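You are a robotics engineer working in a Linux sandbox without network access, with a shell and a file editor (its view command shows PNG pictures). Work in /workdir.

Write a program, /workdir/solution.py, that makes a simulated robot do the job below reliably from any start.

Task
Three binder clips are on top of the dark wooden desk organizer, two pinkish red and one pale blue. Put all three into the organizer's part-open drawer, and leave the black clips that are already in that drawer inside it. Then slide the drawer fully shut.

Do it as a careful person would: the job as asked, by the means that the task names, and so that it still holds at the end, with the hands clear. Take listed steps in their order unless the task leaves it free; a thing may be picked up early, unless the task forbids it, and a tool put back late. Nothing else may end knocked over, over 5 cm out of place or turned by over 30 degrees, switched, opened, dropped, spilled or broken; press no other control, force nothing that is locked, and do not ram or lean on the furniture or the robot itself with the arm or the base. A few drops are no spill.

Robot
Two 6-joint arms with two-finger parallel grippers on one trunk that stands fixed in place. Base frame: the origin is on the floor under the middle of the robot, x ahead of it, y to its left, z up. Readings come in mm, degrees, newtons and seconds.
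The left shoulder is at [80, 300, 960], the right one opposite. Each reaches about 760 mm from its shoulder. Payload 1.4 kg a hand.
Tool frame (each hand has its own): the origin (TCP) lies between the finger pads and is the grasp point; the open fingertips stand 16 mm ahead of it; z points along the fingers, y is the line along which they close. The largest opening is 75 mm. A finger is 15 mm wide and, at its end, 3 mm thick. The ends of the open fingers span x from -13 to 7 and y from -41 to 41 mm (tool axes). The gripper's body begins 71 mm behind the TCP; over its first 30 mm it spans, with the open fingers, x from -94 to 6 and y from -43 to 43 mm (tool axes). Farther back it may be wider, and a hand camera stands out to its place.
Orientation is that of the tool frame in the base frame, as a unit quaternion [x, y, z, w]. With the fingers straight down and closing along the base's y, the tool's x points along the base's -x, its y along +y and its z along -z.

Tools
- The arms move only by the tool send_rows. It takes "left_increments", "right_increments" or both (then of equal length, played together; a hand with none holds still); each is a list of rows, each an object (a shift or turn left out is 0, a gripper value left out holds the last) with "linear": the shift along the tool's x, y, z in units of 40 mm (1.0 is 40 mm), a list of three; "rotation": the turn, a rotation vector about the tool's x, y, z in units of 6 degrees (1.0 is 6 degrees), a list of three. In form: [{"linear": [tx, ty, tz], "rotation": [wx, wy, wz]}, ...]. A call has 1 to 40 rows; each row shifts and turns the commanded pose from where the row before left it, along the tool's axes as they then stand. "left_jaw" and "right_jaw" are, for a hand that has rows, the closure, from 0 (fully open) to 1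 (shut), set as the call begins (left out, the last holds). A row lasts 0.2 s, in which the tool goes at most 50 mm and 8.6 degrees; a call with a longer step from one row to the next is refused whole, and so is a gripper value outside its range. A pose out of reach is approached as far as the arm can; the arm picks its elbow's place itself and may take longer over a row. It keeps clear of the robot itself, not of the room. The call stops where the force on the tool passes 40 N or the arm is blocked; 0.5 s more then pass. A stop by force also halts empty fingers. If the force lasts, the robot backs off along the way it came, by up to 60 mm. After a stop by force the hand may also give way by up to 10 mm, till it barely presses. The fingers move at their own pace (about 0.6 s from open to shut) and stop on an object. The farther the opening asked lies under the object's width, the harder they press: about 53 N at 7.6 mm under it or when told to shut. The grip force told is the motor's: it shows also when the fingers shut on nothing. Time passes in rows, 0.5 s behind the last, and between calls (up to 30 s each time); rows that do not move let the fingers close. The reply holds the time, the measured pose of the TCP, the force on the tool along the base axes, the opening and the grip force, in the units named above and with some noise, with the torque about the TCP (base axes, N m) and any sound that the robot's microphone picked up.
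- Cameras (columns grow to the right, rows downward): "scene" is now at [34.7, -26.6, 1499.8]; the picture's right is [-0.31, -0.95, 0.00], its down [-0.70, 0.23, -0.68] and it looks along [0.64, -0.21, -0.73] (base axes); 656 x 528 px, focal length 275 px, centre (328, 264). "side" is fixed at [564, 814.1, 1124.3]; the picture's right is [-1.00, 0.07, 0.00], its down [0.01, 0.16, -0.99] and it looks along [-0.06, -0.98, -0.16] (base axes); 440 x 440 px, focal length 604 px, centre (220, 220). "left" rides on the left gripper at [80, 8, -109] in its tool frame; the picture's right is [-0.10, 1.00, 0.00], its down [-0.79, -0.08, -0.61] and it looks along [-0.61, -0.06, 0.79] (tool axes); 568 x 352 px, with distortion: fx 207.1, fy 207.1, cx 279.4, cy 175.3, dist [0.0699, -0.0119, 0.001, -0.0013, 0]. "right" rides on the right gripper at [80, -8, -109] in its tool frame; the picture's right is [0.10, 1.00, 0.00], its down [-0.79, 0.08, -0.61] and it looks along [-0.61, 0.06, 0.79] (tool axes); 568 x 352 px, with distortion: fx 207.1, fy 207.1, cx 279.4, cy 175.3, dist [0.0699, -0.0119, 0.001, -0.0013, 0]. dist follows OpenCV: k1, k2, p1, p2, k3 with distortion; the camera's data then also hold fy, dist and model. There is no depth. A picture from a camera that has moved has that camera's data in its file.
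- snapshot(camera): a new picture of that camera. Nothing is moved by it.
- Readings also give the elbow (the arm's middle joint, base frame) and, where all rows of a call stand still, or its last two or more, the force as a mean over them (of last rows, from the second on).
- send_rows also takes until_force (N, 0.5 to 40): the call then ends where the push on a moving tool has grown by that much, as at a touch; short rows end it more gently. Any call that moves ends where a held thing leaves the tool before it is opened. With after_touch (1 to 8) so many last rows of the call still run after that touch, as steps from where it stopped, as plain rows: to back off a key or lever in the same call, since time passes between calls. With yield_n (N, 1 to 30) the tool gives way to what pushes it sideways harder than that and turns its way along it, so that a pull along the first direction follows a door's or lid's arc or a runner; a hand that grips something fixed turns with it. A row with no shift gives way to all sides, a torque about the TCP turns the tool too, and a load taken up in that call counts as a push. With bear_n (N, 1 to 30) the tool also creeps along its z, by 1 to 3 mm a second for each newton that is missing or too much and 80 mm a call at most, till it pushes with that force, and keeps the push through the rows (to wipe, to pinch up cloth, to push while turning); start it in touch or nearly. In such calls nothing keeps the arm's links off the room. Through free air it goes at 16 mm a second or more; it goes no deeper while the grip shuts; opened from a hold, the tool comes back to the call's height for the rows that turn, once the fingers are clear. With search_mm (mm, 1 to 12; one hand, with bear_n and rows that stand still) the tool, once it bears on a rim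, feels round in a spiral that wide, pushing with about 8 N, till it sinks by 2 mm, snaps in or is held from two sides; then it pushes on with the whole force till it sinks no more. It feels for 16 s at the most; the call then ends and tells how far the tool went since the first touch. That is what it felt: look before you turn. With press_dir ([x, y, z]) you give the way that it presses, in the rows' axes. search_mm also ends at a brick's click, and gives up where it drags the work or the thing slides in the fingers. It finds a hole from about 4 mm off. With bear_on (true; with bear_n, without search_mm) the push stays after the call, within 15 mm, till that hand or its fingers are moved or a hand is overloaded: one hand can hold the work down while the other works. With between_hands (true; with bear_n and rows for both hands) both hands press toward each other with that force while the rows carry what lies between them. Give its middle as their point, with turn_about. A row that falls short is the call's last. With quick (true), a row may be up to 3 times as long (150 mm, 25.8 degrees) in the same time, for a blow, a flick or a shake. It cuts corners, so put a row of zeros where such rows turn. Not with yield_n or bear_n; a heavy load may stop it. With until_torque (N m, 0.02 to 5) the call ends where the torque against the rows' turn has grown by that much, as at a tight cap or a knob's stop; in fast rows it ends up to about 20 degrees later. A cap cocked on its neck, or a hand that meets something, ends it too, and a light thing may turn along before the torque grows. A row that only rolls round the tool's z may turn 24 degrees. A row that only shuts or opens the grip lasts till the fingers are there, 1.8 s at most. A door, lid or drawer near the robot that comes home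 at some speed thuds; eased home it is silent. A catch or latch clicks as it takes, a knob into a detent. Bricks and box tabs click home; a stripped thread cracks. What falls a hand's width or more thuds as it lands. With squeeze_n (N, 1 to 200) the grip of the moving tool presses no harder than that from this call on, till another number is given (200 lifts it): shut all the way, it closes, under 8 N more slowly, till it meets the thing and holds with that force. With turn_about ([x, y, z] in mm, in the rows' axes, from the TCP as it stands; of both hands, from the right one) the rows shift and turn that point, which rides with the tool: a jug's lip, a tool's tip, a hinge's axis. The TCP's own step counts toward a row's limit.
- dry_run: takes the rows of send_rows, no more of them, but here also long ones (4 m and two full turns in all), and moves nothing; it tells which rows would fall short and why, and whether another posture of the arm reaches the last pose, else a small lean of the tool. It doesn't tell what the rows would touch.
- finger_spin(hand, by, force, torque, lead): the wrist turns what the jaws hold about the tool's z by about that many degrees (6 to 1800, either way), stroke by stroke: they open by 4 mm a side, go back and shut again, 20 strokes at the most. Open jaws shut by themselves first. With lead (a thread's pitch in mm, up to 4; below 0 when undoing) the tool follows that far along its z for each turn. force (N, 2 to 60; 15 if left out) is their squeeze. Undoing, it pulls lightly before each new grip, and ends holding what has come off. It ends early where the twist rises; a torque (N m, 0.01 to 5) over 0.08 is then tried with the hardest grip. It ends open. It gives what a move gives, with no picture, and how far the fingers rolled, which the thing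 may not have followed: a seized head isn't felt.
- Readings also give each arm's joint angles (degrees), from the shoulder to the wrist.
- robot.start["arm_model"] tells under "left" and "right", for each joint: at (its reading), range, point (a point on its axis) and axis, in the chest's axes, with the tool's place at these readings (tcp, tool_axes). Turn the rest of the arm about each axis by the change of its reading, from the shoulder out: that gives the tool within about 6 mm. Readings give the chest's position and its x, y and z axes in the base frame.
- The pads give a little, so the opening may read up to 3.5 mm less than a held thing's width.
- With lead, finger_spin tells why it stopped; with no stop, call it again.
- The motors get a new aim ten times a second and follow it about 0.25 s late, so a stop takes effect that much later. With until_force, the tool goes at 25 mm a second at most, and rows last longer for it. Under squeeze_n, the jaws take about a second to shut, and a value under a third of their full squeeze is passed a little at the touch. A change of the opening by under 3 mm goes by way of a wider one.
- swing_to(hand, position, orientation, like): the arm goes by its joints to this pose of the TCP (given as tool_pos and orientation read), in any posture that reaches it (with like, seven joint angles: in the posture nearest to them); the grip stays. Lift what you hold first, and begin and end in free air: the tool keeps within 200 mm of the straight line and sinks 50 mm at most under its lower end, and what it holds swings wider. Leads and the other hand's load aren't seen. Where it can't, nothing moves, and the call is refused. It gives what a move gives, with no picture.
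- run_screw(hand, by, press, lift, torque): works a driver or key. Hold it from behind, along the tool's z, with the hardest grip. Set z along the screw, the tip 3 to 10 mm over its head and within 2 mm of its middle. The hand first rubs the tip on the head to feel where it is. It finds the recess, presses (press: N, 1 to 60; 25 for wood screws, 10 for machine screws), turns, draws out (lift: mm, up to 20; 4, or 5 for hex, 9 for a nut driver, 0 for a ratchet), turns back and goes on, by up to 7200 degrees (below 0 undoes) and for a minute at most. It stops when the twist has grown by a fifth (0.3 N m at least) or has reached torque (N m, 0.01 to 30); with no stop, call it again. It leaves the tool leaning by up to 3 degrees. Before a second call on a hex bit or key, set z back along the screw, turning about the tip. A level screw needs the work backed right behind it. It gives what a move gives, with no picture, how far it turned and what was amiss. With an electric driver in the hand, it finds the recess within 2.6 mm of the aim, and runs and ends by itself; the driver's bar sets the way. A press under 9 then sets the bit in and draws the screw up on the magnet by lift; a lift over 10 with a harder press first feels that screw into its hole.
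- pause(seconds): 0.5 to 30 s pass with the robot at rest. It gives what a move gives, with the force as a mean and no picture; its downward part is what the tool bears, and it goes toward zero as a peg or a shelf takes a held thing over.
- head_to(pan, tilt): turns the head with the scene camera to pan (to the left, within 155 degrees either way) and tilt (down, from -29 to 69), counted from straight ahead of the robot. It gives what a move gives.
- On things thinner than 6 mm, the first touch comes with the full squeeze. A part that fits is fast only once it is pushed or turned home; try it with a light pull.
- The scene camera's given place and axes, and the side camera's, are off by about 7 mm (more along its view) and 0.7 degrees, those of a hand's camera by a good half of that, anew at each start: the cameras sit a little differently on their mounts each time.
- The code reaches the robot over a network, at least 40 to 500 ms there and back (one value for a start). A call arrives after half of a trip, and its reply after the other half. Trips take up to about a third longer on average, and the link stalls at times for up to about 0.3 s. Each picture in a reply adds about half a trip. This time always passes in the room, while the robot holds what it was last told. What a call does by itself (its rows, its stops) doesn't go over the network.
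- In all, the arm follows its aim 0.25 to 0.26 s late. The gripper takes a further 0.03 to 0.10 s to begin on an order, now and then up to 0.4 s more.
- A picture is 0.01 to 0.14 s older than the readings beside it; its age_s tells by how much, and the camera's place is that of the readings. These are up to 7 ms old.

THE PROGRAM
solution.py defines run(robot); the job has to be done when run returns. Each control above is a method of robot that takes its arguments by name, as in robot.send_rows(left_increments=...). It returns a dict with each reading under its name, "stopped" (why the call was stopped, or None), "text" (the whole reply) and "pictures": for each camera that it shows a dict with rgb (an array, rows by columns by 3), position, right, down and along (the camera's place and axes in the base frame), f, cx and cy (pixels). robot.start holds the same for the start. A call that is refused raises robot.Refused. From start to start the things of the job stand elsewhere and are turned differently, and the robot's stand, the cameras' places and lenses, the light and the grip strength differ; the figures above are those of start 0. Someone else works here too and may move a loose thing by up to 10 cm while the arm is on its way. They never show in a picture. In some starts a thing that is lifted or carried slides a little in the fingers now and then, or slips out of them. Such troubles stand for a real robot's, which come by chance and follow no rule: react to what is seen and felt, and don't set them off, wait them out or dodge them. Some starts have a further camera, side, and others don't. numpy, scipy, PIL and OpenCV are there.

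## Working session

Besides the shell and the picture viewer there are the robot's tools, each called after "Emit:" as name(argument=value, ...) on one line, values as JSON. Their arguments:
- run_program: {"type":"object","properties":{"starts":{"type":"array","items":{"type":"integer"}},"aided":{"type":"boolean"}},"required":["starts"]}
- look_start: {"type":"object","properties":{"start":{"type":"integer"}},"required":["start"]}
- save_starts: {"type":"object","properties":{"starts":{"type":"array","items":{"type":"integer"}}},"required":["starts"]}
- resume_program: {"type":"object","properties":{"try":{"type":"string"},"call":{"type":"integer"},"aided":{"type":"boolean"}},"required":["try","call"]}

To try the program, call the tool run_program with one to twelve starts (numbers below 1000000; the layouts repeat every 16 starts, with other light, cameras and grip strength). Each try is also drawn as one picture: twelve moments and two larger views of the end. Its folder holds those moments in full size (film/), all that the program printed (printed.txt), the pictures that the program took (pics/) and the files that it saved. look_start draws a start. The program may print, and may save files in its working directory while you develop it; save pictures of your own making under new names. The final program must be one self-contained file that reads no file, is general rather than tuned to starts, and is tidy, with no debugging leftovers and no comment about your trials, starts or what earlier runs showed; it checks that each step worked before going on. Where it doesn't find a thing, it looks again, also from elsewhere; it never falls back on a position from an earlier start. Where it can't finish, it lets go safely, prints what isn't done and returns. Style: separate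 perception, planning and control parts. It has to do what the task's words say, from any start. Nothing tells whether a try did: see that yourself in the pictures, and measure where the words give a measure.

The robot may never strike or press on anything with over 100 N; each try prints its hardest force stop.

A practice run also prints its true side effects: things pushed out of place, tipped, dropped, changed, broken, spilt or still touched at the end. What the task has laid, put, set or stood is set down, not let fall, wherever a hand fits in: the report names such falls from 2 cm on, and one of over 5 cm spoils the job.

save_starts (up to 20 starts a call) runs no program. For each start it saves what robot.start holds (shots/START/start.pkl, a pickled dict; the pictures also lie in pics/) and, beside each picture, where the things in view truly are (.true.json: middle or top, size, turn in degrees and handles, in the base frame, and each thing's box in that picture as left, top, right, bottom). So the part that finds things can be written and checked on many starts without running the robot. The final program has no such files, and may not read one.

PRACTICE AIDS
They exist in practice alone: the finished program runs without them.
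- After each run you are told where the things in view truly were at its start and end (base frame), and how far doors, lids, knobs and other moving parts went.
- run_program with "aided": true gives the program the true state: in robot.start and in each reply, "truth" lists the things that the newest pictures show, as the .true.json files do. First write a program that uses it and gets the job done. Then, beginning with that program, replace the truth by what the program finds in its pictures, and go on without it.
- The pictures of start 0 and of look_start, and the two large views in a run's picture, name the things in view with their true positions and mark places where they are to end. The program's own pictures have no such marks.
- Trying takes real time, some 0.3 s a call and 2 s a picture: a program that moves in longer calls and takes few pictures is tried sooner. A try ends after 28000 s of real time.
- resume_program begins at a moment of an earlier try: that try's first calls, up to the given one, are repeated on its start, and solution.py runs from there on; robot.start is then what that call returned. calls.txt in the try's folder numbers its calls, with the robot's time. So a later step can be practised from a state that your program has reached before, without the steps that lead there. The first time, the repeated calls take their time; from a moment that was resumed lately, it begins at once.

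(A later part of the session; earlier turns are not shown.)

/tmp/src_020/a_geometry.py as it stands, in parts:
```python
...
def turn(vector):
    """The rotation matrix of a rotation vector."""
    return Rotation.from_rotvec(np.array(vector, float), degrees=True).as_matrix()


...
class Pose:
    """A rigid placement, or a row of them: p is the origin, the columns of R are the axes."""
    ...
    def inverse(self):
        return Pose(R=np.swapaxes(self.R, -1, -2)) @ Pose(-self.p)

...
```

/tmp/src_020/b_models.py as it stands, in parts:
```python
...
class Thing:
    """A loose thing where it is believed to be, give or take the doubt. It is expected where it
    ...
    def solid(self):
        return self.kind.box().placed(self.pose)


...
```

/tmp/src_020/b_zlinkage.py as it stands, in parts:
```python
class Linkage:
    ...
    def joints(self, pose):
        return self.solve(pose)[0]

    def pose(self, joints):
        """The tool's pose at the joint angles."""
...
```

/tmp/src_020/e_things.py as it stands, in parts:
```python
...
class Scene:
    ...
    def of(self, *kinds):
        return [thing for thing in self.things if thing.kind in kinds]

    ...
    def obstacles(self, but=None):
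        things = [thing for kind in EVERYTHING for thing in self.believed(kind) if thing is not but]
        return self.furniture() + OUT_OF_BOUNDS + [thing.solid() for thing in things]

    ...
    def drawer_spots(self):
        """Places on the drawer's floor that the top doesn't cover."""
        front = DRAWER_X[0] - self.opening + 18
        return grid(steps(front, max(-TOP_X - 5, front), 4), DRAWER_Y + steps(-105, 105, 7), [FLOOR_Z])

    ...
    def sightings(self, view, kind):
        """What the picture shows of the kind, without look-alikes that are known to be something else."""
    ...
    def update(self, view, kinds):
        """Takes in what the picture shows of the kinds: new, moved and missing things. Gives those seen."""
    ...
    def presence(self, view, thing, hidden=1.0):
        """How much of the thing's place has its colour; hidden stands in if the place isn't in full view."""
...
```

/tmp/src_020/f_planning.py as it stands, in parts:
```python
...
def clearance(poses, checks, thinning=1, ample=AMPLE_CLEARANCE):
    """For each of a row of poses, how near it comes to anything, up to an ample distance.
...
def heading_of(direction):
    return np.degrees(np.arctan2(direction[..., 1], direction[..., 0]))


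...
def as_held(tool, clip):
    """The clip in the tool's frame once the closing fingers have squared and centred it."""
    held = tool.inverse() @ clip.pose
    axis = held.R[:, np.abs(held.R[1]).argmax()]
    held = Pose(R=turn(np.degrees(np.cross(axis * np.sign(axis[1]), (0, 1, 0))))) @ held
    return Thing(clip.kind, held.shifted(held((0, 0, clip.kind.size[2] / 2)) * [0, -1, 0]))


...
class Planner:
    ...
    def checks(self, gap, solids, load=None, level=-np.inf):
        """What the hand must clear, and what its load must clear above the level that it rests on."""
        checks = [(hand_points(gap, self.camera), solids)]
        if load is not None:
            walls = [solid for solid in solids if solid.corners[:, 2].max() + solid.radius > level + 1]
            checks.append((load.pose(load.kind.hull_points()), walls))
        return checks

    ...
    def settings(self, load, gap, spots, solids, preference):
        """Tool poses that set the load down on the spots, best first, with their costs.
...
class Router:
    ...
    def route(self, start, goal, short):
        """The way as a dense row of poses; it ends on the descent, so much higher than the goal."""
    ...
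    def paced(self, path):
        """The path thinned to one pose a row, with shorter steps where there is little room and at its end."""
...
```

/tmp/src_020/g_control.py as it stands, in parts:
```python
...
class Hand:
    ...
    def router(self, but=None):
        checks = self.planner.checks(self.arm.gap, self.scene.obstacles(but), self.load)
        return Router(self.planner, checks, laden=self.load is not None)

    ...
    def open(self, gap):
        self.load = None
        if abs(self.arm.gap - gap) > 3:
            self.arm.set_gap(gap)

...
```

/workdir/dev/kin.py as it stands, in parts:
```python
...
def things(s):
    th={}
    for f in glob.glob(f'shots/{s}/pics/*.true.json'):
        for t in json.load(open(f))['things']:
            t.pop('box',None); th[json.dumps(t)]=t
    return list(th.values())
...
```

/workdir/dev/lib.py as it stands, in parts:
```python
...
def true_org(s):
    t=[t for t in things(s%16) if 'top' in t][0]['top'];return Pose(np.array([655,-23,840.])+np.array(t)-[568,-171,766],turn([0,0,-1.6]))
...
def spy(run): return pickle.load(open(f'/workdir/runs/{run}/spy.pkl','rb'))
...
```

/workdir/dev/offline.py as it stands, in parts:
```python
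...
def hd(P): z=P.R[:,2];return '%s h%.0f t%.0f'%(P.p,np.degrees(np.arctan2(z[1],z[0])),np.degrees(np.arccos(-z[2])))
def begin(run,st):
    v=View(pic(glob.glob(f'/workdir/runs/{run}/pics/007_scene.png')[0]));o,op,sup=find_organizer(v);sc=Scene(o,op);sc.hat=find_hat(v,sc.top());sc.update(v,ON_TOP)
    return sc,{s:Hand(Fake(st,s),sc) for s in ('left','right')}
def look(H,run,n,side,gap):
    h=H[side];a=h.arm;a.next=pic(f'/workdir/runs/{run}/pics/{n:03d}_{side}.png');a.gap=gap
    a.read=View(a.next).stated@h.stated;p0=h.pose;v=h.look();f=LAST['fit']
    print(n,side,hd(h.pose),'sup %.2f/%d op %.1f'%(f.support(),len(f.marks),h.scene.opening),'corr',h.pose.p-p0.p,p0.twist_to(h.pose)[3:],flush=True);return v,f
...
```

```bash
cd /workdir; cp /tmp/final_020.py solution.py; cat src/e_things.py | sed -n 1,330p
```

```text
# ======================================================================================
# Perception: the loose things
# ======================================================================================

def likeness(rgb, colour, shaded=False):
    """How well each pixel has the colour, from 0 to 1; shaded is for the dim, brown light in the drawer."""
    logs = np.log(rgb + 3)
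    warm, cool, bright = logs[..., 0] - logs[..., 1], logs[..., 2] - logs[..., 1], logs.max(-1)
    if colour == "red":
        levels = (3.8, 4.2, 4.6, 5.0, 5.2, 5.5)
        rosy = (0.45, 0.45, 0.45, 0.27, 0.19, 0.0) if shaded else (0.85, 0.68, 0.52, 0.31, 0.2, 0.0)
        deep = (1.3, 1.3, 0.85, 0.4, 0.4, 0.05) if shaded else (0.4, 0.4, 0.4, 0.4, 0.4, 0.05)
        margins = [(warm + cool - np.interp(bright, levels, rosy)) / np.interp(bright, (5.2, 5.5), (0.3, 0.15)),
                   (warm - cool - np.interp(bright, levels, deep)) / 0.2,
                   (0.15 - cool) / 0.15, (bright - (3.3 if shaded else 3.8)) / 0.3]
    elif colour == "blue" and shaded:
        margins = [(cool + 0.05) / 0.2, (0.8 - warm) / 0.2]
    elif colour == "blue":
        margins = [(cool - warm - np.interp(bright, (4.4, 4.9, 5.3), (0.2, -0.14, -0.23))) / 0.2,
                   (0.75 - cool - warm) / 0.15]
    elif colour == "navy":
        margins = [(cool - warm) / 0.2]
    elif colour == "black":
        around = np.log(cv2.medianBlur(rgb.max(-1).astype(np.uint8), 61) + 3.0)
        margins = [np.maximum((cool - warm + 1.3) / 0.5, (around - bright - 0.38) / 0.25), (4.8 - bright) / 0.4]
    else:
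        margins = [(0.36 - warm) / 0.12, (warm - cool + 0.05) / 0.15, (cool + 0.5) / 0.15]
    return np.clip(0.5 + np.min(margins, 0), 0, 1).astype(np.float32)


def facing_axes(eye, spots):
    """Two axes across the line of sight to each spot."""
    sight = unit(spots - eye)
    across = unit(np.cross(sight, UP + [1e-3, 0, 0]))
    return np.stack([across, np.cross(sight, across)], -2)


class Patch:
    """The part of a picture around a spot, resampled as if the camera looked straight at it."""

    HALF = 40
    RING = cv2.getStructuringElement(cv2.MORPH_ELLIPSE, (11, 11))

    def __init__(self, view, kind, spot, level, solids):
        self.kind, self.spot, self.level, self.eye = kind, spot, level, view.pose.p
        self.scale = max(kind.size[0], 41) / 41
        self.axes = facing_axes(self.eye, spot)
        self.distance = np.linalg.norm(spot - self.eye)
        self.blur = self.distance / view.focal[0] / self.scale
        side = steps(-self.HALF, self.HALF, 1)
        points = spot + self.scale * grid(side, side)[:, ::-1] @ self.axes
        rays, pixels = unit(points - self.eye), view.pixels(points)
        reach = np.minimum(first_hit(solids, self.eye, rays)[1], self.distance)
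        hidden = (reach < self.distance - 12 * self.scale) & (self.eye[2] + reach * rays[:, 2] > level + 3)
        shape = (len(side), len(side))
        self.valid = cv2.erode((view.shows(pixels) & ~hidden).reshape(shape).astype(np.float32), np.ones((3, 3)))
        rgb = view.sample(view.rgb, pixels).reshape(*shape, 3)
        shaded = abs(level - FLOOR_Z) < 1
        self.like = likeness(cv2.GaussianBlur(rgb, (0, 0), 0.4 * self.blur), kind.colour, shaded) * self.valid
        self.grey = np.log(rgb.mean(-1) + 25)

    def flat(self, points):
        """Where points lie in the patch."""
        offsets = points - self.eye
        depth = offsets @ (self.spot - self.eye) / self.distance ** 2
        return offsets @ self.axes.T / depth[..., None] / self.scale + self.HALF

    def pose(self, rest, x):
        """The thing in one of its rests, shifted by x[:2] and turned by x[2]."""
        return Pose((*(self.spot[:2] + x[:2]), self.level), turn(UP * x[2])) @ rest

    def masks(self, pose):
        """The thing's silhouette, and the same with a rim around it."""
        fine = np.zeros(3 * np.array(self.like.shape), np.uint8)
        hull = cv2.convexHull(np.rint((3 * self.flat(pose(self.kind.corners)) + 1) * 8).astype(np.int32))
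        cv2.fillConvexPoly(fine, hull, 255, shift=3)
        body = cv2.resize(fine, self.like.shape, interpolation=cv2.INTER_AREA).astype(np.float32) / 255
        return body, cv2.dilate(body, self.RING)

    def overlap(self, pose, weigh=lambda image, mask: (image * mask).sum()):
        """How well the silhouette and the coloured area agree, from 0 to 1."""
        body, rimmed = self.masks(pose)
        inside = weigh(self.like, body)
        return inside / (weigh(0.85 * self.valid + 0.15, body) + weigh(self.like, rimmed) - inside + 1)

    def wire_evidence(self, pose):
        """How plainly thin lines show where the thing has its wires, from 0 to 1."""
        ends = self.flat(pose(self.kind.wires.reshape(-1, 3))).reshape(-1, 2, 2)
        across = unit(ends[:, 1] - ends[:, 0])[:, ::-1] * [1, -1]
        points = np.linspace(ends[:, 0], ends[:, 1], 7, axis=1)[:, 1:-1]

        def at(image, aside):
            spots = points + aside * across[:, None]
            return map_coordinates(image, [spots[..., 1], spots[..., 0]], order=1, mode="nearest")

        width = max(1.8, 1.6 * self.blur)
        lines = []
        for aside in steps(-2, 2, 0.5):
            sides = np.array([at(self.grey, aside) - at(self.grey, aside + side) for side in (-width, width)])
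            lines.append(np.maximum(sides.min(0), -sides.max(0)).clip(0, 0.25))
        free = at(self.valid * (1 - cv2.dilate(self.masks(pose)[0], np.ones((5, 5)))), 0)
        return float((np.array(lines) * free).sum(-1).max(0).sum() / 0.25 / (free.sum() + 6))

    def rough_fits(self, rest, turns):
        """For the thing in this rest, the turns and shifts at which it best covers the coloured area."""
        def at_every_shift(image, mask):
            return cv2.filter2D(image, -1, mask, borderType=cv2.BORDER_CONSTANT)

        fits = []
        for angle in turns:
            overlaps = self.overlap(self.pose(rest, np.array([0, 0, angle])), at_every_shift)
            near = overlaps[self.HALF - 18:self.HALF + 19, self.HALF - 18:self.HALF + 19]
            shift = np.array(np.unravel_index(near.argmax(), near.shape))[::-1] - 18
            slopes = self.flat(self.spot + np.eye(3)[:2]) - self.HALF
            fits.append((near.max(), np.r_[np.linalg.solve(slopes.T, shift), angle]))
        scores = np.array([score for score, _ in fits])
        peaks = np.flatnonzero((scores >= np.roll(scores, 1)) & (scores >= np.roll(scores, -1)))
        return [(scores[k], rest, fits[k][1]) for k in peaks]

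    def fit(self):
        """The thing's likeliest pose, how well it agrees with the picture, and how much of it shows."""
        rough = [fit for k, rest in enumerate(self.kind.rests)
                 for fit in self.rough_fits(rest, steps(0, 345, 15) if k else steps(0, 165, 15))]
        best = max(score for score, _, _ in rough)
        results = []
        for score, rest, x in rough:
            if score >= min(best, max((0.75 if rest is self.kind.rests[0] else 0.88) * best, 0.4)):
                simplex = x + np.vstack([np.zeros(3), np.diag([1.5 * self.scale, 1.5 * self.scale, 8])])
                found = minimize(lambda x: -self.overlap(self.pose(rest, x)), x, method="Nelder-Mead",
                                 options={"initial_simplex": simplex, "xatol": 0.4, "fatol": 2e-3})
                pose = self.pose(rest, found.x)
                merit = -found.fun + 0.25 * self.wire_evidence(pose) + 0.08 * (rest is self.kind.rests[0])
                results.append((merit, pose, -found.fun))
        _, pose, overlap = max(results, key=lambda result: result[0])
        body = self.masks(pose)[0]
        return pose, overlap, (body * self.valid).sum() / (body.sum() + 1)


def unhidden(view, spots, solids, margin):
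    """Which of the spots the picture shows."""
    offsets = spots - view.pose.p
    free = first_hit(solids, view.pose.p, unit(offsets))[1] > np.linalg.norm(offsets, axis=1) - margin
    return free & (offsets @ view.pose.R[:, 2] > 30) & view.shows(view.pixels(spots), 4)


def find_things(view, kind, ground, solids):
    """The things of a kind that rest on the ground (points on level surfaces) among the solids."""
    length, rise = kind.size[0], 0.3 * kind.size[2]
    spots = ground + rise * UP
    spots = spots[unhidden(view, spots, solids, 3) & (unit(view.pose.p - spots)[:, 2] > 0.1)]
    likes = np.dstack([view.likeness(kind.colour, shaded) for shaded in (False, True)])
    shaded = (np.abs(spots[:, 2] - rise - FLOOR_Z) < 1).astype(int)
    circle = np.c_[np.cos(np.arange(12) * np.pi / 6), np.sin(np.arange(12) * np.pi / 6)]
    around = circle @ facing_axes(view.pose.p, spots)
    near, wide, far = (view.nearest(likes, view.pixels(spots[:, None] + share * length * around))
                       .mean(1)[np.arange(len(spots)), shaded] for share in (0.1, 0.3, 0.7))
    response = near + 0.3 * wide - 1.3 * far
    things = []
    for _ in range(kind.count + 3):
        if not len(spots) or response.max() < 0.4:
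            break
        spot = spots[response.argmax()]
        response[np.linalg.norm(spots - spot, axis=1) < 0.6 * length] = 0
        pose, overlap, shown = Patch(view, kind, spot, spot[2] - rise, solids).fit()
        distance = np.linalg.norm(spot - view.pose.p)
        steepness = np.clip(2 * (view.pose.p[2] - spot[2]) / distance, 0.1, 1)
        thing = Thing(kind, pose, (0.8 + distance / 300) / ((overlap * shown) ** 2 * steepness + 1e-3))
        level = ground[np.abs(ground[:, 2] + rise - spot[2]) < 1]
        grounded = np.linalg.norm((level - thing.middle)[:, :2], axis=1).min() < 4
        if grounded and overlap > 0.6 and thing.doubt < (7 if kind is CASE else 11):
            things.append(thing)
    things.sort(key=lambda thing: thing.doubt)
    sights = [unit(thing.middle - view.pose.p) for thing in things]
    return [thing for k, thing in enumerate(things)
            if all(np.linalg.norm(np.cross(other.middle - view.pose.p, sights[k])) > 12 for other in things[:k])]


def fit_clip(view, clip, spread):
    """A nearby clip as the edges of its silhouette place it, whose size tells the distance; None if
    they don't show. The spread is how far the clip may be off in shift and turn."""
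    camera, body = view.pose.inverse(), [Solid(clip.kind.corners, "grey", part="loose")]

    def place(x):
        return {"loose": camera @ clip.pose.nudged(x)}

    marks = outline_marks(view, body, place(np.zeros(6)), 2.5)
    if not len(marks):
        return None
    axes = [unit(clip.middle - view.pose.p), *facing_axes(view.pose.p, clip.middle)]
    shifts = grid(steps(-12, 12, 3), steps(-12, 12, 1), steps(-14, 14, 1)) @ axes
    pixels = view.project(place(np.zeros(6))["loose"](marks.points) + (shifts @ view.pose.R)[:, None])
    inside, outside = pixels - 1.5 * marks.normals, pixels + 1.5 * marks.normals
    edges = np.tanh(np.linalg.norm(view.nearest(view.tint, outside) - view.nearest(view.tint, inside), axis=-1) / 25)
    like = np.maximum(view.likeness(clip.kind.colour), view.likeness(clip.kind.colour, shaded=True))
    scores = (edges * view.nearest(like, inside - marks.normals)).mean(1)
    x = np.r_[shifts[(scores - 0.01 * ((shifts / spread[:3]) ** 2).sum(1)).argmax()], 0, 0, 0]
    fit = fit_outline(view, body, place, np.zeros(6), np.diag(np.square(spread)), x, reaches=(3, 2, 1.5), spacing=1.5)
    return replace(clip, pose=clip.pose.nudged(fit.x)) if min(fit.support(), 1.5 * scores.max()) > 0.5 else None


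def find_hat(view, ground):
    """A block around the knitted hat, which is blue too, as far as it lies on the ground."""
    width = int(42 * view.focal[0] / np.linalg.norm(view.pose.p)) | 1
    blue = (likeness(cv2.GaussianBlur(view.rgb, (0, 0), 1.0), "navy") > 0.5).astype(np.uint8)
    broad = cv2.morphologyEx(blue, cv2.MORPH_OPEN, cv2.getStructuringElement(cv2.MORPH_ELLIPSE, (width, width)))
    under = ground[view.nearest(broad, view.pixels(ground + 8 * UP)) > 0]
    if not len(under):
        return []
    x, y = under[:, 0], under[:, 1]
    front, back, margin = x.min() - 11, 165, 13
    outline = []
    for side in (-1, 1):
        end, chamfer = (side * y).max() + 9, (side * y - x).max() + margin
        outline += [(front, side * (front + chamfer)), (end - chamfer, side * end), (back, side * end)]
    return [Solid([(*corner, z) for corner in outline for z in (5, 80)], "grey", 5)]


class Scene:
    """What is known of the organizer and of the things on it and in it."""

    def __init__(self, organizer, opening):
        self.organizer, self.opening, self.opening_doubt = organizer, opening, 5.0
        self.hat, self.things = [], []
        self.untouched = True

    def of(self, *kinds):
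        return [thing for thing in self.things if thing.kind in kinds]

    def furniture(self, opening=None):
        drawer = slid(self.opening if opening is None else opening)
        return [solid if solid.part == "body" else solid.placed(drawer) for solid in ORGANIZER] + self.hat

    def screens(self):
        """The large things that hide parts of the organizer."""
        return [case.solid() for case in self.believed(CASE)]

    def obstacles(self, but=None):
        things = [thing for kind in EVERYTHING for thing in self.believed(kind) if thing is not but]
        return self.furniture() + OUT_OF_BOUNDS + [thing.solid() for thing in things]

    def top(self):
        points = grid(steps(-92, 92, 4), steps(-304, 304, 4), [0])
        for hat in self.hat:
            points = points[hat.gap(points + 10 * UP) > 0]
        return points

    def floor(self):
        """The drawer's floor, as far as light gets in."""
        return grid(steps(DRAWER_X[0] + 3 - self.opening, -60, 4), DRAWER_Y + steps(-124, 124, 4), [FLOOR_Z])

    def ground(self, kind):
        """Points of the surfaces on which a thing of the kind can have come to rest."""
        if kind is BLACK:
            return self.floor()
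        if kind is CASE or self.untouched:
            return self.top()
        desk = grid(steps(-162, 90, 4), steps(-10, 420, 4), [DESK_Z])
        lids = [case.pose(grid(steps(-72, 72, 4), steps(-20, 20, 4), [CASE.size[2]])) for case in self.of(CASE)]
        return np.vstack([self.top(), self.floor(), desk[(desk[:, 0] < -90) | (desk[:, 1] > 312)], *lids])

    def drawer_spots(self):
        """Places on the drawer's floor that the top doesn't cover."""
        front = DRAWER_X[0] - self.opening + 18
        return grid(steps(front, max(-TOP_X - 5, front), 4), DRAWER_Y + steps(-105, 105, 7), [FLOOR_Z])

    def top_spots(self):
        return grid(steps(-60, 20, 20), steps(0, 240, 20), [0])

    def sheltered(self, places):
        """Which of the places lie well above the top or the open drawer."""
        x, y = places[:, 0], places[:, 1]
        over_drawer = (x > DRAWER_X[0] - self.opening) & (x < 0) & (np.abs(y - DRAWER_Y) < DRAWER_HALF - 10)
        return over_drawer | (np.abs(x) < TOP_X - 15) & (np.abs(y) < TOP_Y - 20)

    def in_drawer(self, thing):
        x, y, z = thing.middle
        return x + self.opening > DRAWER_X[0] - 5 and abs(y - DRAWER_Y) < DRAWER_HALF + 3 and z < WALL_Z

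    def slide_drawer(self, opening, doubt):
        for thing in filter(self.in_drawer, self.things):
            thing.pose = slid(opening - self.opening) @ thing.pose
        self.opening, self.opening_doubt = opening, max(doubt, 0.7)

    def forget(self, thing):
        self.things = [other for other in self.things if other is not thing]

    def believed(self, kind):
        """The best attested things of the kind, no more than there are."""
        return sorted(self.of(kind), key=lambda thing: thing.doubt + 4 * (not thing.expected))[:kind.count]

    def all_found(self):
        return all(len(self.believed(kind)) == kind.count for kind in COLOURED)

    def outside(self):
        return [clip for kind in COLOURED for clip in self.believed(kind) if not self.in_drawer(clip)]

    def sightings(self, view, kind):
        """What the picture shows of the kind, without look-alikes that are known to be something else."""
        solids = self.furniture() + [case.solid() for case in self.of(CASE) if kind is not CASE]
        ground = self.ground(kind)
        if kind is BLUE:
            for hat in self.hat:
                ground = ground[np.isinf(hat.hit(view.pose.p, unit(ground + 10 * UP - view.pose.p)))]
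        others = [thing for thing in self.things if thing.kind not in (kind, CASE) and self.in_drawer(thing)]
        return [found for found in find_things(view, kind, ground, solids)
                if all(np.linalg.norm(found.middle - other.middle) > 14 for other in others)]

    def update(self, view, kinds):
        """Takes in what the picture shows of the kinds: new, moved and missing things. Gives those seen."""
        seen = []
        for kind in kinds:
            unmatched = self.of(kind)
            if kind is CASE and unmatched and self.presence(view, unmatched[0]) > 0.7:
                continue
            for found in self.sightings(view, kind)[:1 if kind is CASE else None]:
                misses = [np.linalg.norm(thing.middle - found.middle) for thing in unmatched]
                if min(misses, default=np.inf) < 0.55 * kind.size[0] + found.doubt:
                    seen.append(unmatched.pop(int(np.argmin(misses))))
                    if found.doubt < max(1.25 * seen[-1].doubt, 0.4 * min(misses)):
                        seen[-1].pose, seen[-1].doubt = found.pose, found.doubt
                else:
                    seen.append(replace(found, expected=abs(found.level) < 1))
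                    self.things.append(seen[-1])
            for thing in unmatched:
                if self.presence(view, thing) < 0.3:
                    self.forget(thing)
        return seen
```

```bash
cd /workdir; cat src/b_models.py src/b_zlinkage.py
```

```text
# ======================================================================================
# Models: the shapes of the organizer, the clips, the hand and the arm
# ======================================================================================

COLOURS = {"dark": (55, 33, 28), "front": (105, 38, 18), "inner": (70, 36, 9), "desk": (170, 125, 70),
           "black": (22, 16, 10), "label": (220, 190, 140), "behind": (160, 110, 55), "grey": (75, 65, 58),
           "pale": (135, 85, 50)}

TOP_X, TOP_Y = 95.0, 317.5
DESK_Z = -90.0
FRONT_X, FRONT_Z = -89.5, (-79.5, -13.0)
DRAWER_Y, DRAWER_HALF = -150.0, 128.5
DRAWER_X = (-69.0, 70.0)
FLOOR_Z, WALL_Z = -74.0, -29.0
DRAWER_TRAVEL = 110.0


def drawer_front(y, part):
    return [Solid.box((FRONT_X, FRONT_X + 13.5), (y - 141, y + 141), FRONT_Z, "front", 3.5, part),
            Solid.box((FRONT_X - 0.8, FRONT_X + 1), (y - 23, y + 23), (-39.5, -21.5), "black", 0, part),
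            Solid.box((FRONT_X - 1.1, FRONT_X), (y - 17.2, y + 17.2), (-36, -26), "label", 0, part),
            Solid.box((-102.3, FRONT_X + 3), (y - 5.3, y + 5.3), (-59.5, -42), "black", 2.5, part)]


def organizer_solids():
    """The organizer on its desk; the parts "drawer" and "face" (its front) are given as they lie when it is shut."""
    left, right = DRAWER_Y + DRAWER_HALF, DRAWER_Y - DRAWER_HALF
    length, low = (FRONT_X + 13, DRAWER_X[1] + 6), FLOOR_Z - 5
    return [Solid.box((-TOP_X, TOP_X), (-TOP_Y, TOP_Y), (-12.5, 0), "dark", 3.9),
            Solid.box((-91.5, 91.5), (TOP_Y - 12, TOP_Y), (-2, 6.3), "dark", 3.5),
            Solid.box((-91.5, 91.5), (-TOP_Y, 12 - TOP_Y), (-2, 6.3), "dark", 3.5),
            Solid.box((-85, 85), (-6, 305), (DESK_Z, -9), "dark"),
            Solid.box((-85, 85), (-305, -294), (DESK_Z, -9), "dark"),
            Solid.box((-85, 85), (-305, 0), (DESK_Z, -81), "dark"),
            Solid.box((75, 85), (-305, 0), (DESK_Z, -9), "inner"),
            *drawer_front(-DRAWER_Y, "body"),
            *drawer_front(DRAWER_Y, "face"),
            Solid.box(length, (left, left + 6), (low, WALL_Z), "inner", 0, "drawer"),
            Solid.box(length, (right - 6, right), (low, WALL_Z), "inner", 0, "drawer"),
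            Solid.box((length[0], DRAWER_X[0]), (right, left), (low, WALL_Z), "inner", 0, "face"),
            Solid.box(length, (right, left), (low, FLOOR_Z), "inner", 0, "drawer"),
            Solid.box((DRAWER_X[1], DRAWER_X[1] + 6), (right, left), (low, WALL_Z), "pale", 0, "drawer"),
            Solid.box((-165, 400), (-330, 900), (DESK_Z - 30, DESK_Z), "desk")]


ORGANIZER = organizer_solids()
# What stands behind the organizer and at its right end is left alone.
OUT_OF_BOUNDS = [Solid.box((130, 400), (-700, 700), (DESK_Z, 450), "behind"),
                 Solid.box((-165, 130), (-700, -TOP_Y - 8), (DESK_Z, 50), "behind")]


@dataclass(eq=False)
class Kind:
    """A kind of loose thing. Its frame has the origin under its middle when it stands upright."""
    colour: str
    count: int
    size: tuple
    corners: np.ndarray
    wires: np.ndarray
    rests: list

    def box(self):
        length, width, height = self.size
        return Solid.box((-length / 2, length / 2), (-width / 2, width / 2), (0, height), "grey", 2.0, "loose")

    def hull_points(self):
        return Solid(np.vstack([self.corners, self.wires.reshape(-1, 3)]), "grey").edge_points(8)


def clip_kind(colour, count, length):
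    """A binder clip: a prism with two wire handles, which rests upright, on a side or on an end."""
    corners = [(x, y, z) for x in (-length / 2, length / 2) for y, z in ((-10.75, 0), (10.75, 0), (0, 18.8))]
    handle = np.array([(-0.25 * length, 2.5, 16), (-6, 9.5, 35.5), (6, 9.5, 35.5), (0.25 * length, 2.5, 16)])
    wires = [handle[k:k + 2] * [1, side, 1] for side in (-1, 1) for k in range(3)]
    rests = [Pose(), Pose((0, 7, 10.75), turn((92, 0, 0))), Pose((-7, 0, length / 2), turn((0, 90, 0)))]
    return Kind(colour, count, (length, 21.5, 36), np.array(corners), np.array(wires), rests)


RED, BLUE, BLACK = clip_kind("red", 2, 41), clip_kind("blue", 1, 32), clip_kind("black", 6, 32)
CASE = Kind("grey", 1, (165, 62, 40),
            np.vstack([grid((-82.5 + a, 82.5 - a), (-31 + b, 31 - b), (c, 40 - c))
                       for a, b, c in ((0, 13, 10), (13, 0, 10), (4, 4, 10), (13, 13, 0))]),
            np.zeros((0, 2, 3)), [Pose()])
COLOURED = (RED, BLUE)
ON_TOP = (CASE, *COLOURED)
EVERYTHING = (*ON_TOP, BLACK)


@dataclass(eq=False)
class Thing:
    """A loose thing where it is believed to be, give or take the doubt. It is expected where it
    was put, and anywhere on the top."""
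    kind: Kind
    pose: Pose
    doubt: float = 3.0
    expected: bool = True

    @property
    def middle(self):
        return self.pose((0, 0, 0.3 * self.kind.size[2]))

    @property
    def level(self):
        return self.pose(np.vstack([self.kind.corners, self.kind.wires.reshape(-1, 3)]))[:, 2].min()

    def solid(self):
        return self.kind.box().placed(self.pose)


OPEN_GAP = 75.0
# Sections through a finger in the tool's frame: z, far x, near x, thickness.
FINGER = np.array([(16, -7.0, 5.2, 2.7), (-14, -29, 7.5, 5.9), (-35, -46, 8, 13.2), (-45, -64, 8, 17),
                   (-53, -90, 8, 21), (-68, -90, 8, 25)])
PAD_GIVE = 0.6


def finger_solids(gap, stretches):
    """Both fingers from their tips on, so many stretches between sections."""
    return [Solid([(x, side * (gap / 2 + PAD_GIVE + y), z) for z, far, near, thickness in FINGER[k:k + 2]
                   for x in (far, near) for y in (0, thickness)], "grey", part="hand")
            for side in (-1, 1) for k in range(stretches)]


def hand_solids(gap):
    """The hand in the tool's frame, without its camera."""
    return finger_solids(gap, len(FINGER) - 1) + [
        Solid.box((-94, 8), (-43, 43), (-86, -60), "grey", part="hand"),
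        Solid.box((-94, -15), (-29, 29), (-190, -86), "grey", part="hand")]


def hand_points(gap, camera):
    """Points all over the hand and its camera, whose pose is given, in the tool's frame."""
    fine = finger_solids(gap, 2)
    coarse = hand_solids(gap) + [Solid.box((-135, 0), (-40, 40), (-200, -120), "grey"),
                                 Solid.box((0, 85), (-20, 20), (-150, -122), "grey")]
    points = np.vstack([solid.edge_points(6) for solid in fine] + [solid.edge_points(24) for solid in coarse]
                       + [camera(Solid.box((-15, 15), (-15, 15), (-28, 2), "grey").edge_points(11))])
    return points[np.unique(np.rint(points / 3), axis=0, return_index=True)[1]]


def finger_tips(gap):
    return grid(FINGER[0, 1:3], (-gap / 2 - 2, gap / 2 + 2), FINGER[:1, 0])


class Linkage:
    """An arm's links, for tool poses in the given frame."""

    UPPER, FORE, FORE_BEND, WRIST, SHOULDER_OUT = 264.0, 252.2, 13.8, 74.0, 20.0
    TOOL = np.array([44.0, 0.0, 166.3])
    LOW = np.array([-120.0, -80, 14, -85, 8, -113])
    HIGH = np.array([120.0, 112, 168, 85, 172, 113])

    def __init__(self, start, side, frame):
        points = np.array(start["arm_model"][side]["point"])
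        chest = Pose(start["chest position"], np.array(start["chest axes"]).T)
        self.root = frame.inverse() @ chest @ Pose((*points[0, :2], points[1, 2]))

    def solve(self, pose):
        """Joint angles, the stretch left in the arm, and the joints' points and axes."""
        tool = self.root.inverse() @ pose
        wrist, x, z = tool.p - tool.R @ self.TOOL, tool.R[..., 0], tool.R[..., 2]
        out = unit(wrist * [1, 1, 0])
        across = np.cross(UP, out)
        pitch = np.arctan2((z * out).sum(-1), -z[..., 2])[..., None]
        link, ahead = np.sin(pitch) * out - np.cos(pitch) * UP, np.cos(pitch) * out + np.sin(pitch) * UP
        shoulder, knuckle = self.SHOULDER_OUT * out, wrist - self.WRIST * link
        span = np.linalg.norm(knuckle - shoulder, axis=-1)

        def corner(a, b, opposite):
            return np.arccos(np.clip((a * a + b * b - opposite ** 2) / (2 * a * b), -1, 1))

        rise = np.arctan2(knuckle[..., 2], ((knuckle - shoulder) * out).sum(-1)) + corner(self.UPPER, span, self.FORE)
        elbow = shoulder + self.UPPER * (np.cos(rise)[..., None] * out + np.sin(rise)[..., None] * UP)
        lean = 90 - np.degrees(rise)
        bend = np.degrees(corner(self.UPPER, self.FORE, span)) - self.FORE_BEND
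        joints = np.stack([np.degrees(np.arctan2(out[..., 1], out[..., 0])), lean, 180 - bend,
                           bend - lean - np.degrees(pitch[..., 0]),
                           np.degrees(np.arccos(np.clip((z * across).sum(-1), -1, 1))),
                           np.degrees(np.arctan2((x * np.cross(ahead, z)).sum(-1), -(x * ahead).sum(-1)))], -1)
        points = np.stack([0 * out, shoulder, elbow, knuckle, wrist, wrist], -2)
        axes = np.stack([0 * out + UP, across, across, across, -ahead, z], -2)
        return joints, self.UPPER + self.FORE - span, self.root(points), axes @ self.root.R.T

    def joints(self, pose):
        return self.solve(pose)[0]

    def pose(self, joints):
        """The tool's pose at the joint angles."""
        swivel, lean, elbow, nod, wag, roll = np.moveaxis(np.radians(joints), -1, 0)[..., None]
        out = np.cos(swivel) * [1, 0, 0] + np.sin(swivel) * [0, 1, 0]

        def toward(from_up):
            return np.sin(from_up) * out + np.cos(from_up) * UP

        link, ahead = toward(lean + elbow + nod), toward(lean + elbow + nod - np.pi / 2)
        wrist = (self.SHOULDER_OUT * out + self.UPPER * toward(lean) + self.WRIST * link
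                 + self.FORE * toward(lean + elbow - np.radians(self.FORE_BEND)))
        z = np.cos(wag) * np.cross(UP, out) + np.sin(wag) * link
        x = np.sin(roll) * np.cross(ahead, z) - np.cos(roll) * ahead
        return self.root @ Pose(wrist, np.stack([x, np.cross(z, x), z], -1)) @ Pose(self.TOOL)

    def spare(self, pose):
        """How much room is left to the nearest limit, in mm of stretch or degrees of a joint."""
        joints, stretch, _, _ = self.solve(pose)
        inside = np.minimum(joints - self.LOW, self.HIGH - joints)
        inside[..., 2] = self.HIGH[2] - joints[..., 2]
        return np.minimum(stretch, 2 * inside.min(-1))
```

```bash
cd /workdir; cat > dev/r258.py <<'E'
import sys; sys.path.insert(0,'/workdir/dev')
from offline import *
run='020_start258';sc,H=begin(run,spy('022_start258')[0][2])
for n,side,gap in [(10,'right',75),(13,'right',75)]+[(n,'left',g) for n,g in ((17,75),(22,50),(25,50),(32,17),(35,17),(41,29),(47,69),(49,69),(56,16),(59,16),(65,28),(70,69),(73,69))]:
    v,f=look(H,run,n,side,gap)
    if n in (10,13,17,70): sc.update(v,EVERYTHING if side=='right' else ON_TOP)
h=H['left'];O=true_org(258).inverse()
sc.things=[t for t in sc.things if t.kind not in COLOURED]
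for k,p,y in ((BLUE,(540,-65,766),176),(RED,(534,-106,766),86)): sc.things.append(Thing(k,Pose(O(p),turn([0,0,y+1.6]))))
h.arm.read=Pose([693.1, 292.7, 877.6],Rotation.from_quat([0.321, 0.805, -0.177, 0.466]).as_matrix());h.arm.gap=15.9
clip=Thing(RED,Pose(O((699,284,840)),turn([0,0,-130+1.6])))
h.load=as_held(h.pose,clip)
for x in H.values(): x.arm.next=None
pickle.dump((sc,h),open('/tmp/s258.pkl','wb'))
E
python3 dev/r258.py >/dev/null; cat > dev/r258b.py <<'E'
import sys; sys.path.insert(0,'/workdir/dev')
from offline import *
sc,h=pickle.load(open('/tmp/s258.pkl','rb'));O=true_org(258).inverse()
print(hd(h.pose),[(t.kind.colour,t.pose.p,heading_of(t.pose.R[:,0])) for t in sc.of(CASE)])
poses,c=h.planner.settings(h.load,28,sc.drawer_spots(),sc.obstacles(),lambda t:(t.p[:,1]+278)/200)
true=Thing(CASE,Pose(O((607,-77,840)),turn([0,0,-88+1.6])))
for k in (0,):
    s=poses[k];print('setting',hd(s),c[k]);r=h.router();P=r.paced(r.route(h.pose,s,75))
    g=clearance(P,r.checks,ample=50.);gt=clearance(P,h.planner.checks(16,[true.solid()],h.load),ample=50.)
    for i in range(len(P)): print(hd(P[i]),(P[i]@h.load.pose).p,'%.1f %.1f'%(g[i],gt[i]),h.calibration.linkage.joints(P[i]).round(1))
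E
python3 dev/r258b.py
```

```text
[ 26.99 269.16  36.66] h-40 t60 []
setting [-118.87 -100.47  -29.01] h-3 t45 2.151618730341062
[ 26.99 269.16  41.07] h-40 t60 [ 38.34 260.07   4.41] 4.2 50.0 [  7.4  60.6  55.3  14.7 130.2  29.5]
[ 26.99 269.16  51.53] h-40 t60 [ 38.34 260.07  14.87] 14.7 50.0 [  7.4  59.9  54.2  16.5 130.2  29.5]
[ 26.99 269.16  66.48] h-40 t60 [ 38.34 260.07  29.82] 29.6 50.0 [  7.4  59.1  52.3  19.2 130.2  29.5]
[ 27.42 248.07  64.89] h-38 t59 [ 38.04 239.68  27.84] 27.5 50.0 [  4.8  58.4  53.4  18.6 126.3  26.6]
[ 26.94 225.97  63.44] h-36 t57 [ 36.89 218.3   26.05] 25.3 50.0 [  2.   57.6  54.5  17.8 122.3  23.6]
[ 25.61 205.18  62.44] h-35 t56 [ 35.05 198.15  24.8 ] 23.7 50.0 [ -0.6  56.9  55.6  17.1 118.5  20.7]
[ 23.54 185.29  61.82] h-33 t55 [ 32.59 178.84  23.98] 22.7 50.0 [ -3.1  56.2  56.7  16.4 114.8  17.8]
[ 20.77 165.99  61.54] h-31 t54 [ 29.54 160.07  23.55] 22.0 50.0 [ -5.6  55.6  57.7  15.8 111.2  15.1]
[ 17.29 146.97  61.57] h-29 t53 [ 25.88 141.55  23.46] 21.8 50.0 [ -8.   54.9  58.7  15.1 107.6  12.3]
[ 13.06 127.97  61.9 ] h-27 t53 [ 21.57 122.99  23.72] 22.0 50.0 [-10.5  54.3  59.8  14.3 104.    9.5]
[  7.97 108.71  62.56] h-25 t53 [ 16.5  104.14  24.33] 22.6 50.0 [-13.   53.6  60.9  13.6 100.3   6.7]
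[ 1.87 88.9  63.59] h-23 t53 [10.53 84.71 25.34] 23.6 50.0 [-15.7  52.9  62.   12.8  96.4   3.7]
[-6.38 71.37 62.54] h-21 t52 [ 1.63 67.35 24.14] 22.0 50.0 [-17.9  52.7  61.9  13.9  93.6   1. ]
[-14.99  55.66  61.21] h-21 t50 [-7.73 51.81 22.63] 20.1 50.0 [-20.   52.7  61.6  15.4  91.3  -1.4]
[-23.48  41.28  60.12] h-20 t49 [-16.86  37.61  21.42] 18.6 36.8 [-21.9  52.6  61.2  16.7  89.   -3.7]
[-31.88  27.98  59.25] h-18 t48 [-25.81  24.5   20.44] 17.4 22.9 [-23.7  52.6  60.9  18.1  86.9  -5.9]
[-40.23  15.55  58.56] h-17 t48 [-34.61  12.29  19.66] 16.4 11.3 [-25.4  52.6  60.6  19.3  84.9  -8. ]
[-48.55   3.83  58.03] h-16 t47 [-43.34   0.78  19.05] 15.7 0.5 [-27.1  52.6  60.3  20.5  83.  -10. ]
[-56.92  -7.32  57.64] h-15 t46 [-52.04 -10.15  18.6 ] 15.2 -9.8 [-28.7  52.5  60.   21.7  81.  -12. ]
[-65.37 -18.04  57.39] h-14 t46 [-60.78 -20.63  18.3 ] 14.8 -17.7 [-30.3  52.5  59.8  22.9  79.2 -13.9]
[-74.   -28.44  57.27] h-13 t45 [-69.63 -30.78  18.14] 14.6 -16.1 [-31.9  52.5  59.5  24.   77.3 -15.9]
[-82.87 -38.61  57.28] h-12 t45 [-78.67 -40.7   18.12] 14.6 -11.7 [-33.6  52.5  59.2  25.2  75.4 -17.9]
[-92.07 -48.67  57.43] h-10 t45 [-87.99 -50.48  18.24] 14.8 -6.1 [-35.2  52.5  58.9  26.4  73.5 -19.8]
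[-101.7   -58.7    57.74] h-9 t45 [-97.69 -60.23  18.53] 15.1 4.6 [-36.9  52.5  58.6  27.6  71.5 -21.9]
[-112.25  -69.13   58.24] h-7 t45 [-108.24  -70.35   19.03] 16.3 15.5 [-38.7  52.5  58.2  28.9  69.4 -24.1]
[-126.53  -82.44   59.21] h-6 t45 [-122.41  -83.23   19.99] 24.4 28.6 [-41.2  52.5  57.8  30.7  66.5 -27.1]
[-136.63  -91.32   60.07] h-4 t45 [-132.36  -91.81   20.87] 32.8 38.7 [-42.9  52.5  57.5  31.9  64.6 -29.1]
[-143.7   -97.3    60.77] h-3 t45 [-139.3   -97.59   21.58] 38.8 46.0 [-44.   52.5  57.3  32.7  63.2 -30.5]
[-144.79  -99.12   57.51] h-3 t45 [-140.33  -99.35   18.32] 35.3 46.2 [-44.3  52.8  57.4  32.4  62.8 -30.9]
[-143.52  -99.18   53.28] h-3 t45 [-139.06  -99.42   14.09] 31.6 44.1 [-44.2  53.3  57.5  31.8  62.9 -30.8]
[-142.64  -99.23   50.36] h-3 t45 [-138.19  -99.46   11.17] 29.1 42.8 [-44.2  53.6  57.6  31.4  62.9 -30.8]
[-142.04  -99.26   48.34] h-3 t45 [-137.59  -99.49    9.15] 27.5 42.0 [-44.1  53.8  57.7  31.1  62.9 -30.7]
[-141.62  -99.28   46.95] h-3 t45 [-137.17  -99.51    7.77] 26.4 41.6 [-44.1  54.   57.7  30.9  63.  -30.7]
[-141.34  -99.3    45.99] h-3 t45 [-136.88  -99.53    6.81] 25.7 41.3 [-44.1  54.1  57.7  30.7  63.  -30.7]
```

```bash
cd /workdir; sed -n '330,400p' src/e_things.py; cat > dev/r258c.py <<'E'
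import sys; sys.path.insert(0,'/workdir/dev')
from offline import *
run='020_start258';sc,H=begin(run,spy('022_start258')[0][2]);case=sc.of(CASE)[0];print(case.pose.p,heading_of(case.pose.R[:,0]))
for n,side,gap in [(10,'right',75),(13,'right',75)]+[(n,'left',g) for n,g in ((17,75),(22,50),(25,50),(32,17),(35,17),(41,29),(47,69),(49,69),(56,16),(59,16),(65,28),(70,69),(73,69))]:
    v,f=look(H,run,n,side,gap);print('      presence %.2f'%sc.presence(v,case),[(t.pose.p,round(heading_of(t.pose.R[:,0])),round(t.doubt,1)) for t in sc.sightings(v,CASE)])
E
python3 dev/r258c.py
```

```text
    def presence(self, view, thing, hidden=1.0):
        """How much of the thing's place has its colour; hidden stands in if the place isn't in full view."""
        inner = thing.pose(0.6 * thing.kind.corners + 0.4 * thing.kind.corners.mean(0))
        others = self.furniture() + [other.solid() for other in self.things if other is not thing]
        shown = unhidden(view, inner, others, 3)
        if shown.mean() < 0.8:
            return hidden
        like = view.likeness(thing.kind.colour, self.in_drawer(thing))
        if thing.kind in COLOURED and self.in_drawer(thing):
            like = cv2.dilate(np.maximum(like, view.likeness("black")), np.ones((5, 5)))
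        return view.nearest(like, view.pixels(inner[shown])).mean()
[ -47.2 -103.4    0. ] 90.62959615146995
10 right [-218.31 -164.94  129.78] h-7 t17 sup 0.77/284 op 80.7 corr [ 13.7  -16.25 -20.48] [-1.88  4.09 -2.18]
      presence 1.00 []
13 right [-148.52 -167.13   73.07] h56 t16 sup 0.46/180 op 80.6 corr [-1.28  1.46  2.26] [ 0.12 -0.92  0.24]
      presence 1.00 [(array([ -49.63, -104.23,    0.  ]), 94, np.float64(6.3))]
17 left [-160.15  162.96  147.27] h4 t22 sup 0.60/212 op 80.7 corr [  8.9   -5.93 -12.61] [ 0.63 -1.82  2.63]
      presence 0.96 [(array([ -44.85, -105.46,    0.  ]), 96, np.float64(3.2))]
22 left [-50.15 191.14 101.2 ] h5 t35 sup 0.72/76 op 80.7 corr [ 0.58 -2.77 -0.83] [-0.31  0.2  -0.32]
      presence 1.00 []
25 left [-50.02 192.58  56.97] h1 t35 sup 0.74/150 op 80.7 corr [ 1.62 -0.39 -0.77] [ 0.13  0.19 -0.13]
      presence 1.00 []
32 left [-131.05  -99.11   41.68] h-2 t40 sup 0.79/254 op 80.9 corr [ 2.69 -0.09 -1.39] [ 0.71  0.02 -0.21]
      presence 0.94 [(array([  1.78, -44.41,   0.  ]), 5, np.float64(5.9))]
35 left [-131.08  -92.36   -4.69] h-2 t34 sup 0.77/368 op 80.9 corr [-0.52 -0.61  0.48] [ 0.12  0.26 -0.24]
      presence 1.00 []
41 left [-149.62  -89.4    55.13] h-4 t35 sup 0.87/298 op 81.2 corr [ 0.78  2.46 -0.52] [-0.02 -0.06 -0.03]
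      presence 1.00 []
47 left [ 14.16 132.72  78.15] h-42 t55 sup 0.44/54 op 81.2 corr [ 0.69  0.86 -1.86] [-0.09  0.07  0.08]
      presence 0.71 []
49 left [ 15.87 131.51  63.6 ] h-41 t55 sup 0.72/54 op 81.2 corr [ 0.34 -0.05  0.38] [ 0.17 -0.03  0.  ]
      presence 0.73 []
56 left [-129.65 -136.79   49.94] h-3 t50 sup 0.78/199 op 81.7 corr [-0.44 -1.69  0.36] [ 0.22 -0.01  0.04]
      presence 0.69 []
59 left [-127.41 -135.74   -0.01] h-2 t45 sup 0.60/297 op 81.3 corr [-1.67 -0.3   0.73] [0.3  0.   0.06]
      presence 0.64 []
65 left [-173.35 -131.44   54.02] h-3 t45 sup 0.87/297 op 81.8 corr [ 1.39  2.07 -0.68] [ 0.05  0.14 -0.07]
      presence 0.85 []
70 left [ 28.34 272.62  82.64] h-35 t58 sup 0.52/44 op 81.8 corr [-0.89  6.56 -0.82] [ 0.03 -0.3   0.13]
      presence 0.62 []
73 left [ 26.4  270.42  57.96] h-40 t60 sup 0.49/51 op 81.8 corr [ 0.14 -1.56  0.04] [-0.02  0.06 -0.01]
      presence 1.00 []
```

```bash
cd /workdir; for f in runs/01[6-9]*/trace.txt; do n=$(grep -c '^SCENE' $f); m=$(grep '^SCENE' $f | grep -vc gre); k=$(grep '^STOWED' $f | grep -vc gre);  [ "$m$k" != "00" ] && echo $f $n $m $k; done; grep -h -o 'gre\[[^]]*\] y[-0-9]* d[0-9.]*' runs/01[6-9]*/trace.txt | sort | uniq -c | sort -k1nr | awk '{$1="";print}' | tr '\n' ';'
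```

```text
 gre[ -45 -106 0] y93 d5.1; gre[ -46 -106 0] y90 d5.2; gre[ -46 -107 0] y89 d5.2; gre[ -47 -107 0] y90 d5.3; gre[ -47 -106 0] y90 d5.3; gre[ -44 -106 0] y91 d5.4; gre[ -47 -107 0] y96 d5.0; gre[ -49 -106 0] y91 d5.3; gre[ -47 -105 0] y89 d5.2; gre[ -50 -106 0] y92 d5.2; gre[ -45 -106 0] y91 d5.1; gre[ -47 -105 0] y92 d5.0; gre[ -47 -106 0] y93 d4.9; gre[ -47 -107 0] y91 d5.1; gre[ -48 -107 0] y93 d5.1; gre[ -48 -108 0] y94 d5.2; gre[ -50 -108 0] y94 d5.2; gre[ -43 -105 0] y92 d5.5; gre[ -44 -105 0] y91 d5.0; gre[ -44 -106 0] y91 d5.3; gre[ -45 -106 0] y90 d5.1; gre[ -46 -107 0] y91 d5.2; gre[ -47 -106 0] y89 d5.2; gre[ -47 -106 0] y92 d5.2; gre[ -47 -106 0] y94 d5.3; gre[ -48 -106 0] y90 d5.1; gre[ -49 -107 0] y94 d4.9; gre[ -40 -106 0] y96 d5.5; gre[ -45 -105 0] y91 d5.1; gre[ -45 -106 0] y89 d5.7; gre[ -45 -106 0] y91 d5.0; gre[ -45 -108 0] y94 d5.5; gre[ -46 -106 0] y90 d5.0; gre[ -46 -106 0] y90 d5.1; gre[ -46 -106 0] y90 d5.5; gre[ -46 -106 0] y92 d5.3; gre[ -46 -107 0] y90 d5.1; gre[ -47 -107 0] y90 d5.0; gre[ -47 -108 0] y91 d5.1; gre[ -48 -106 0] y89 d5.2; gre[ -48 -106 0] y89 d5.6; gre[ -48 -107 0] y90 d5.2; gre[ -48 -107 0] y91 d4.9; gre[ -54 -106 0] y92 d5.5;
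```

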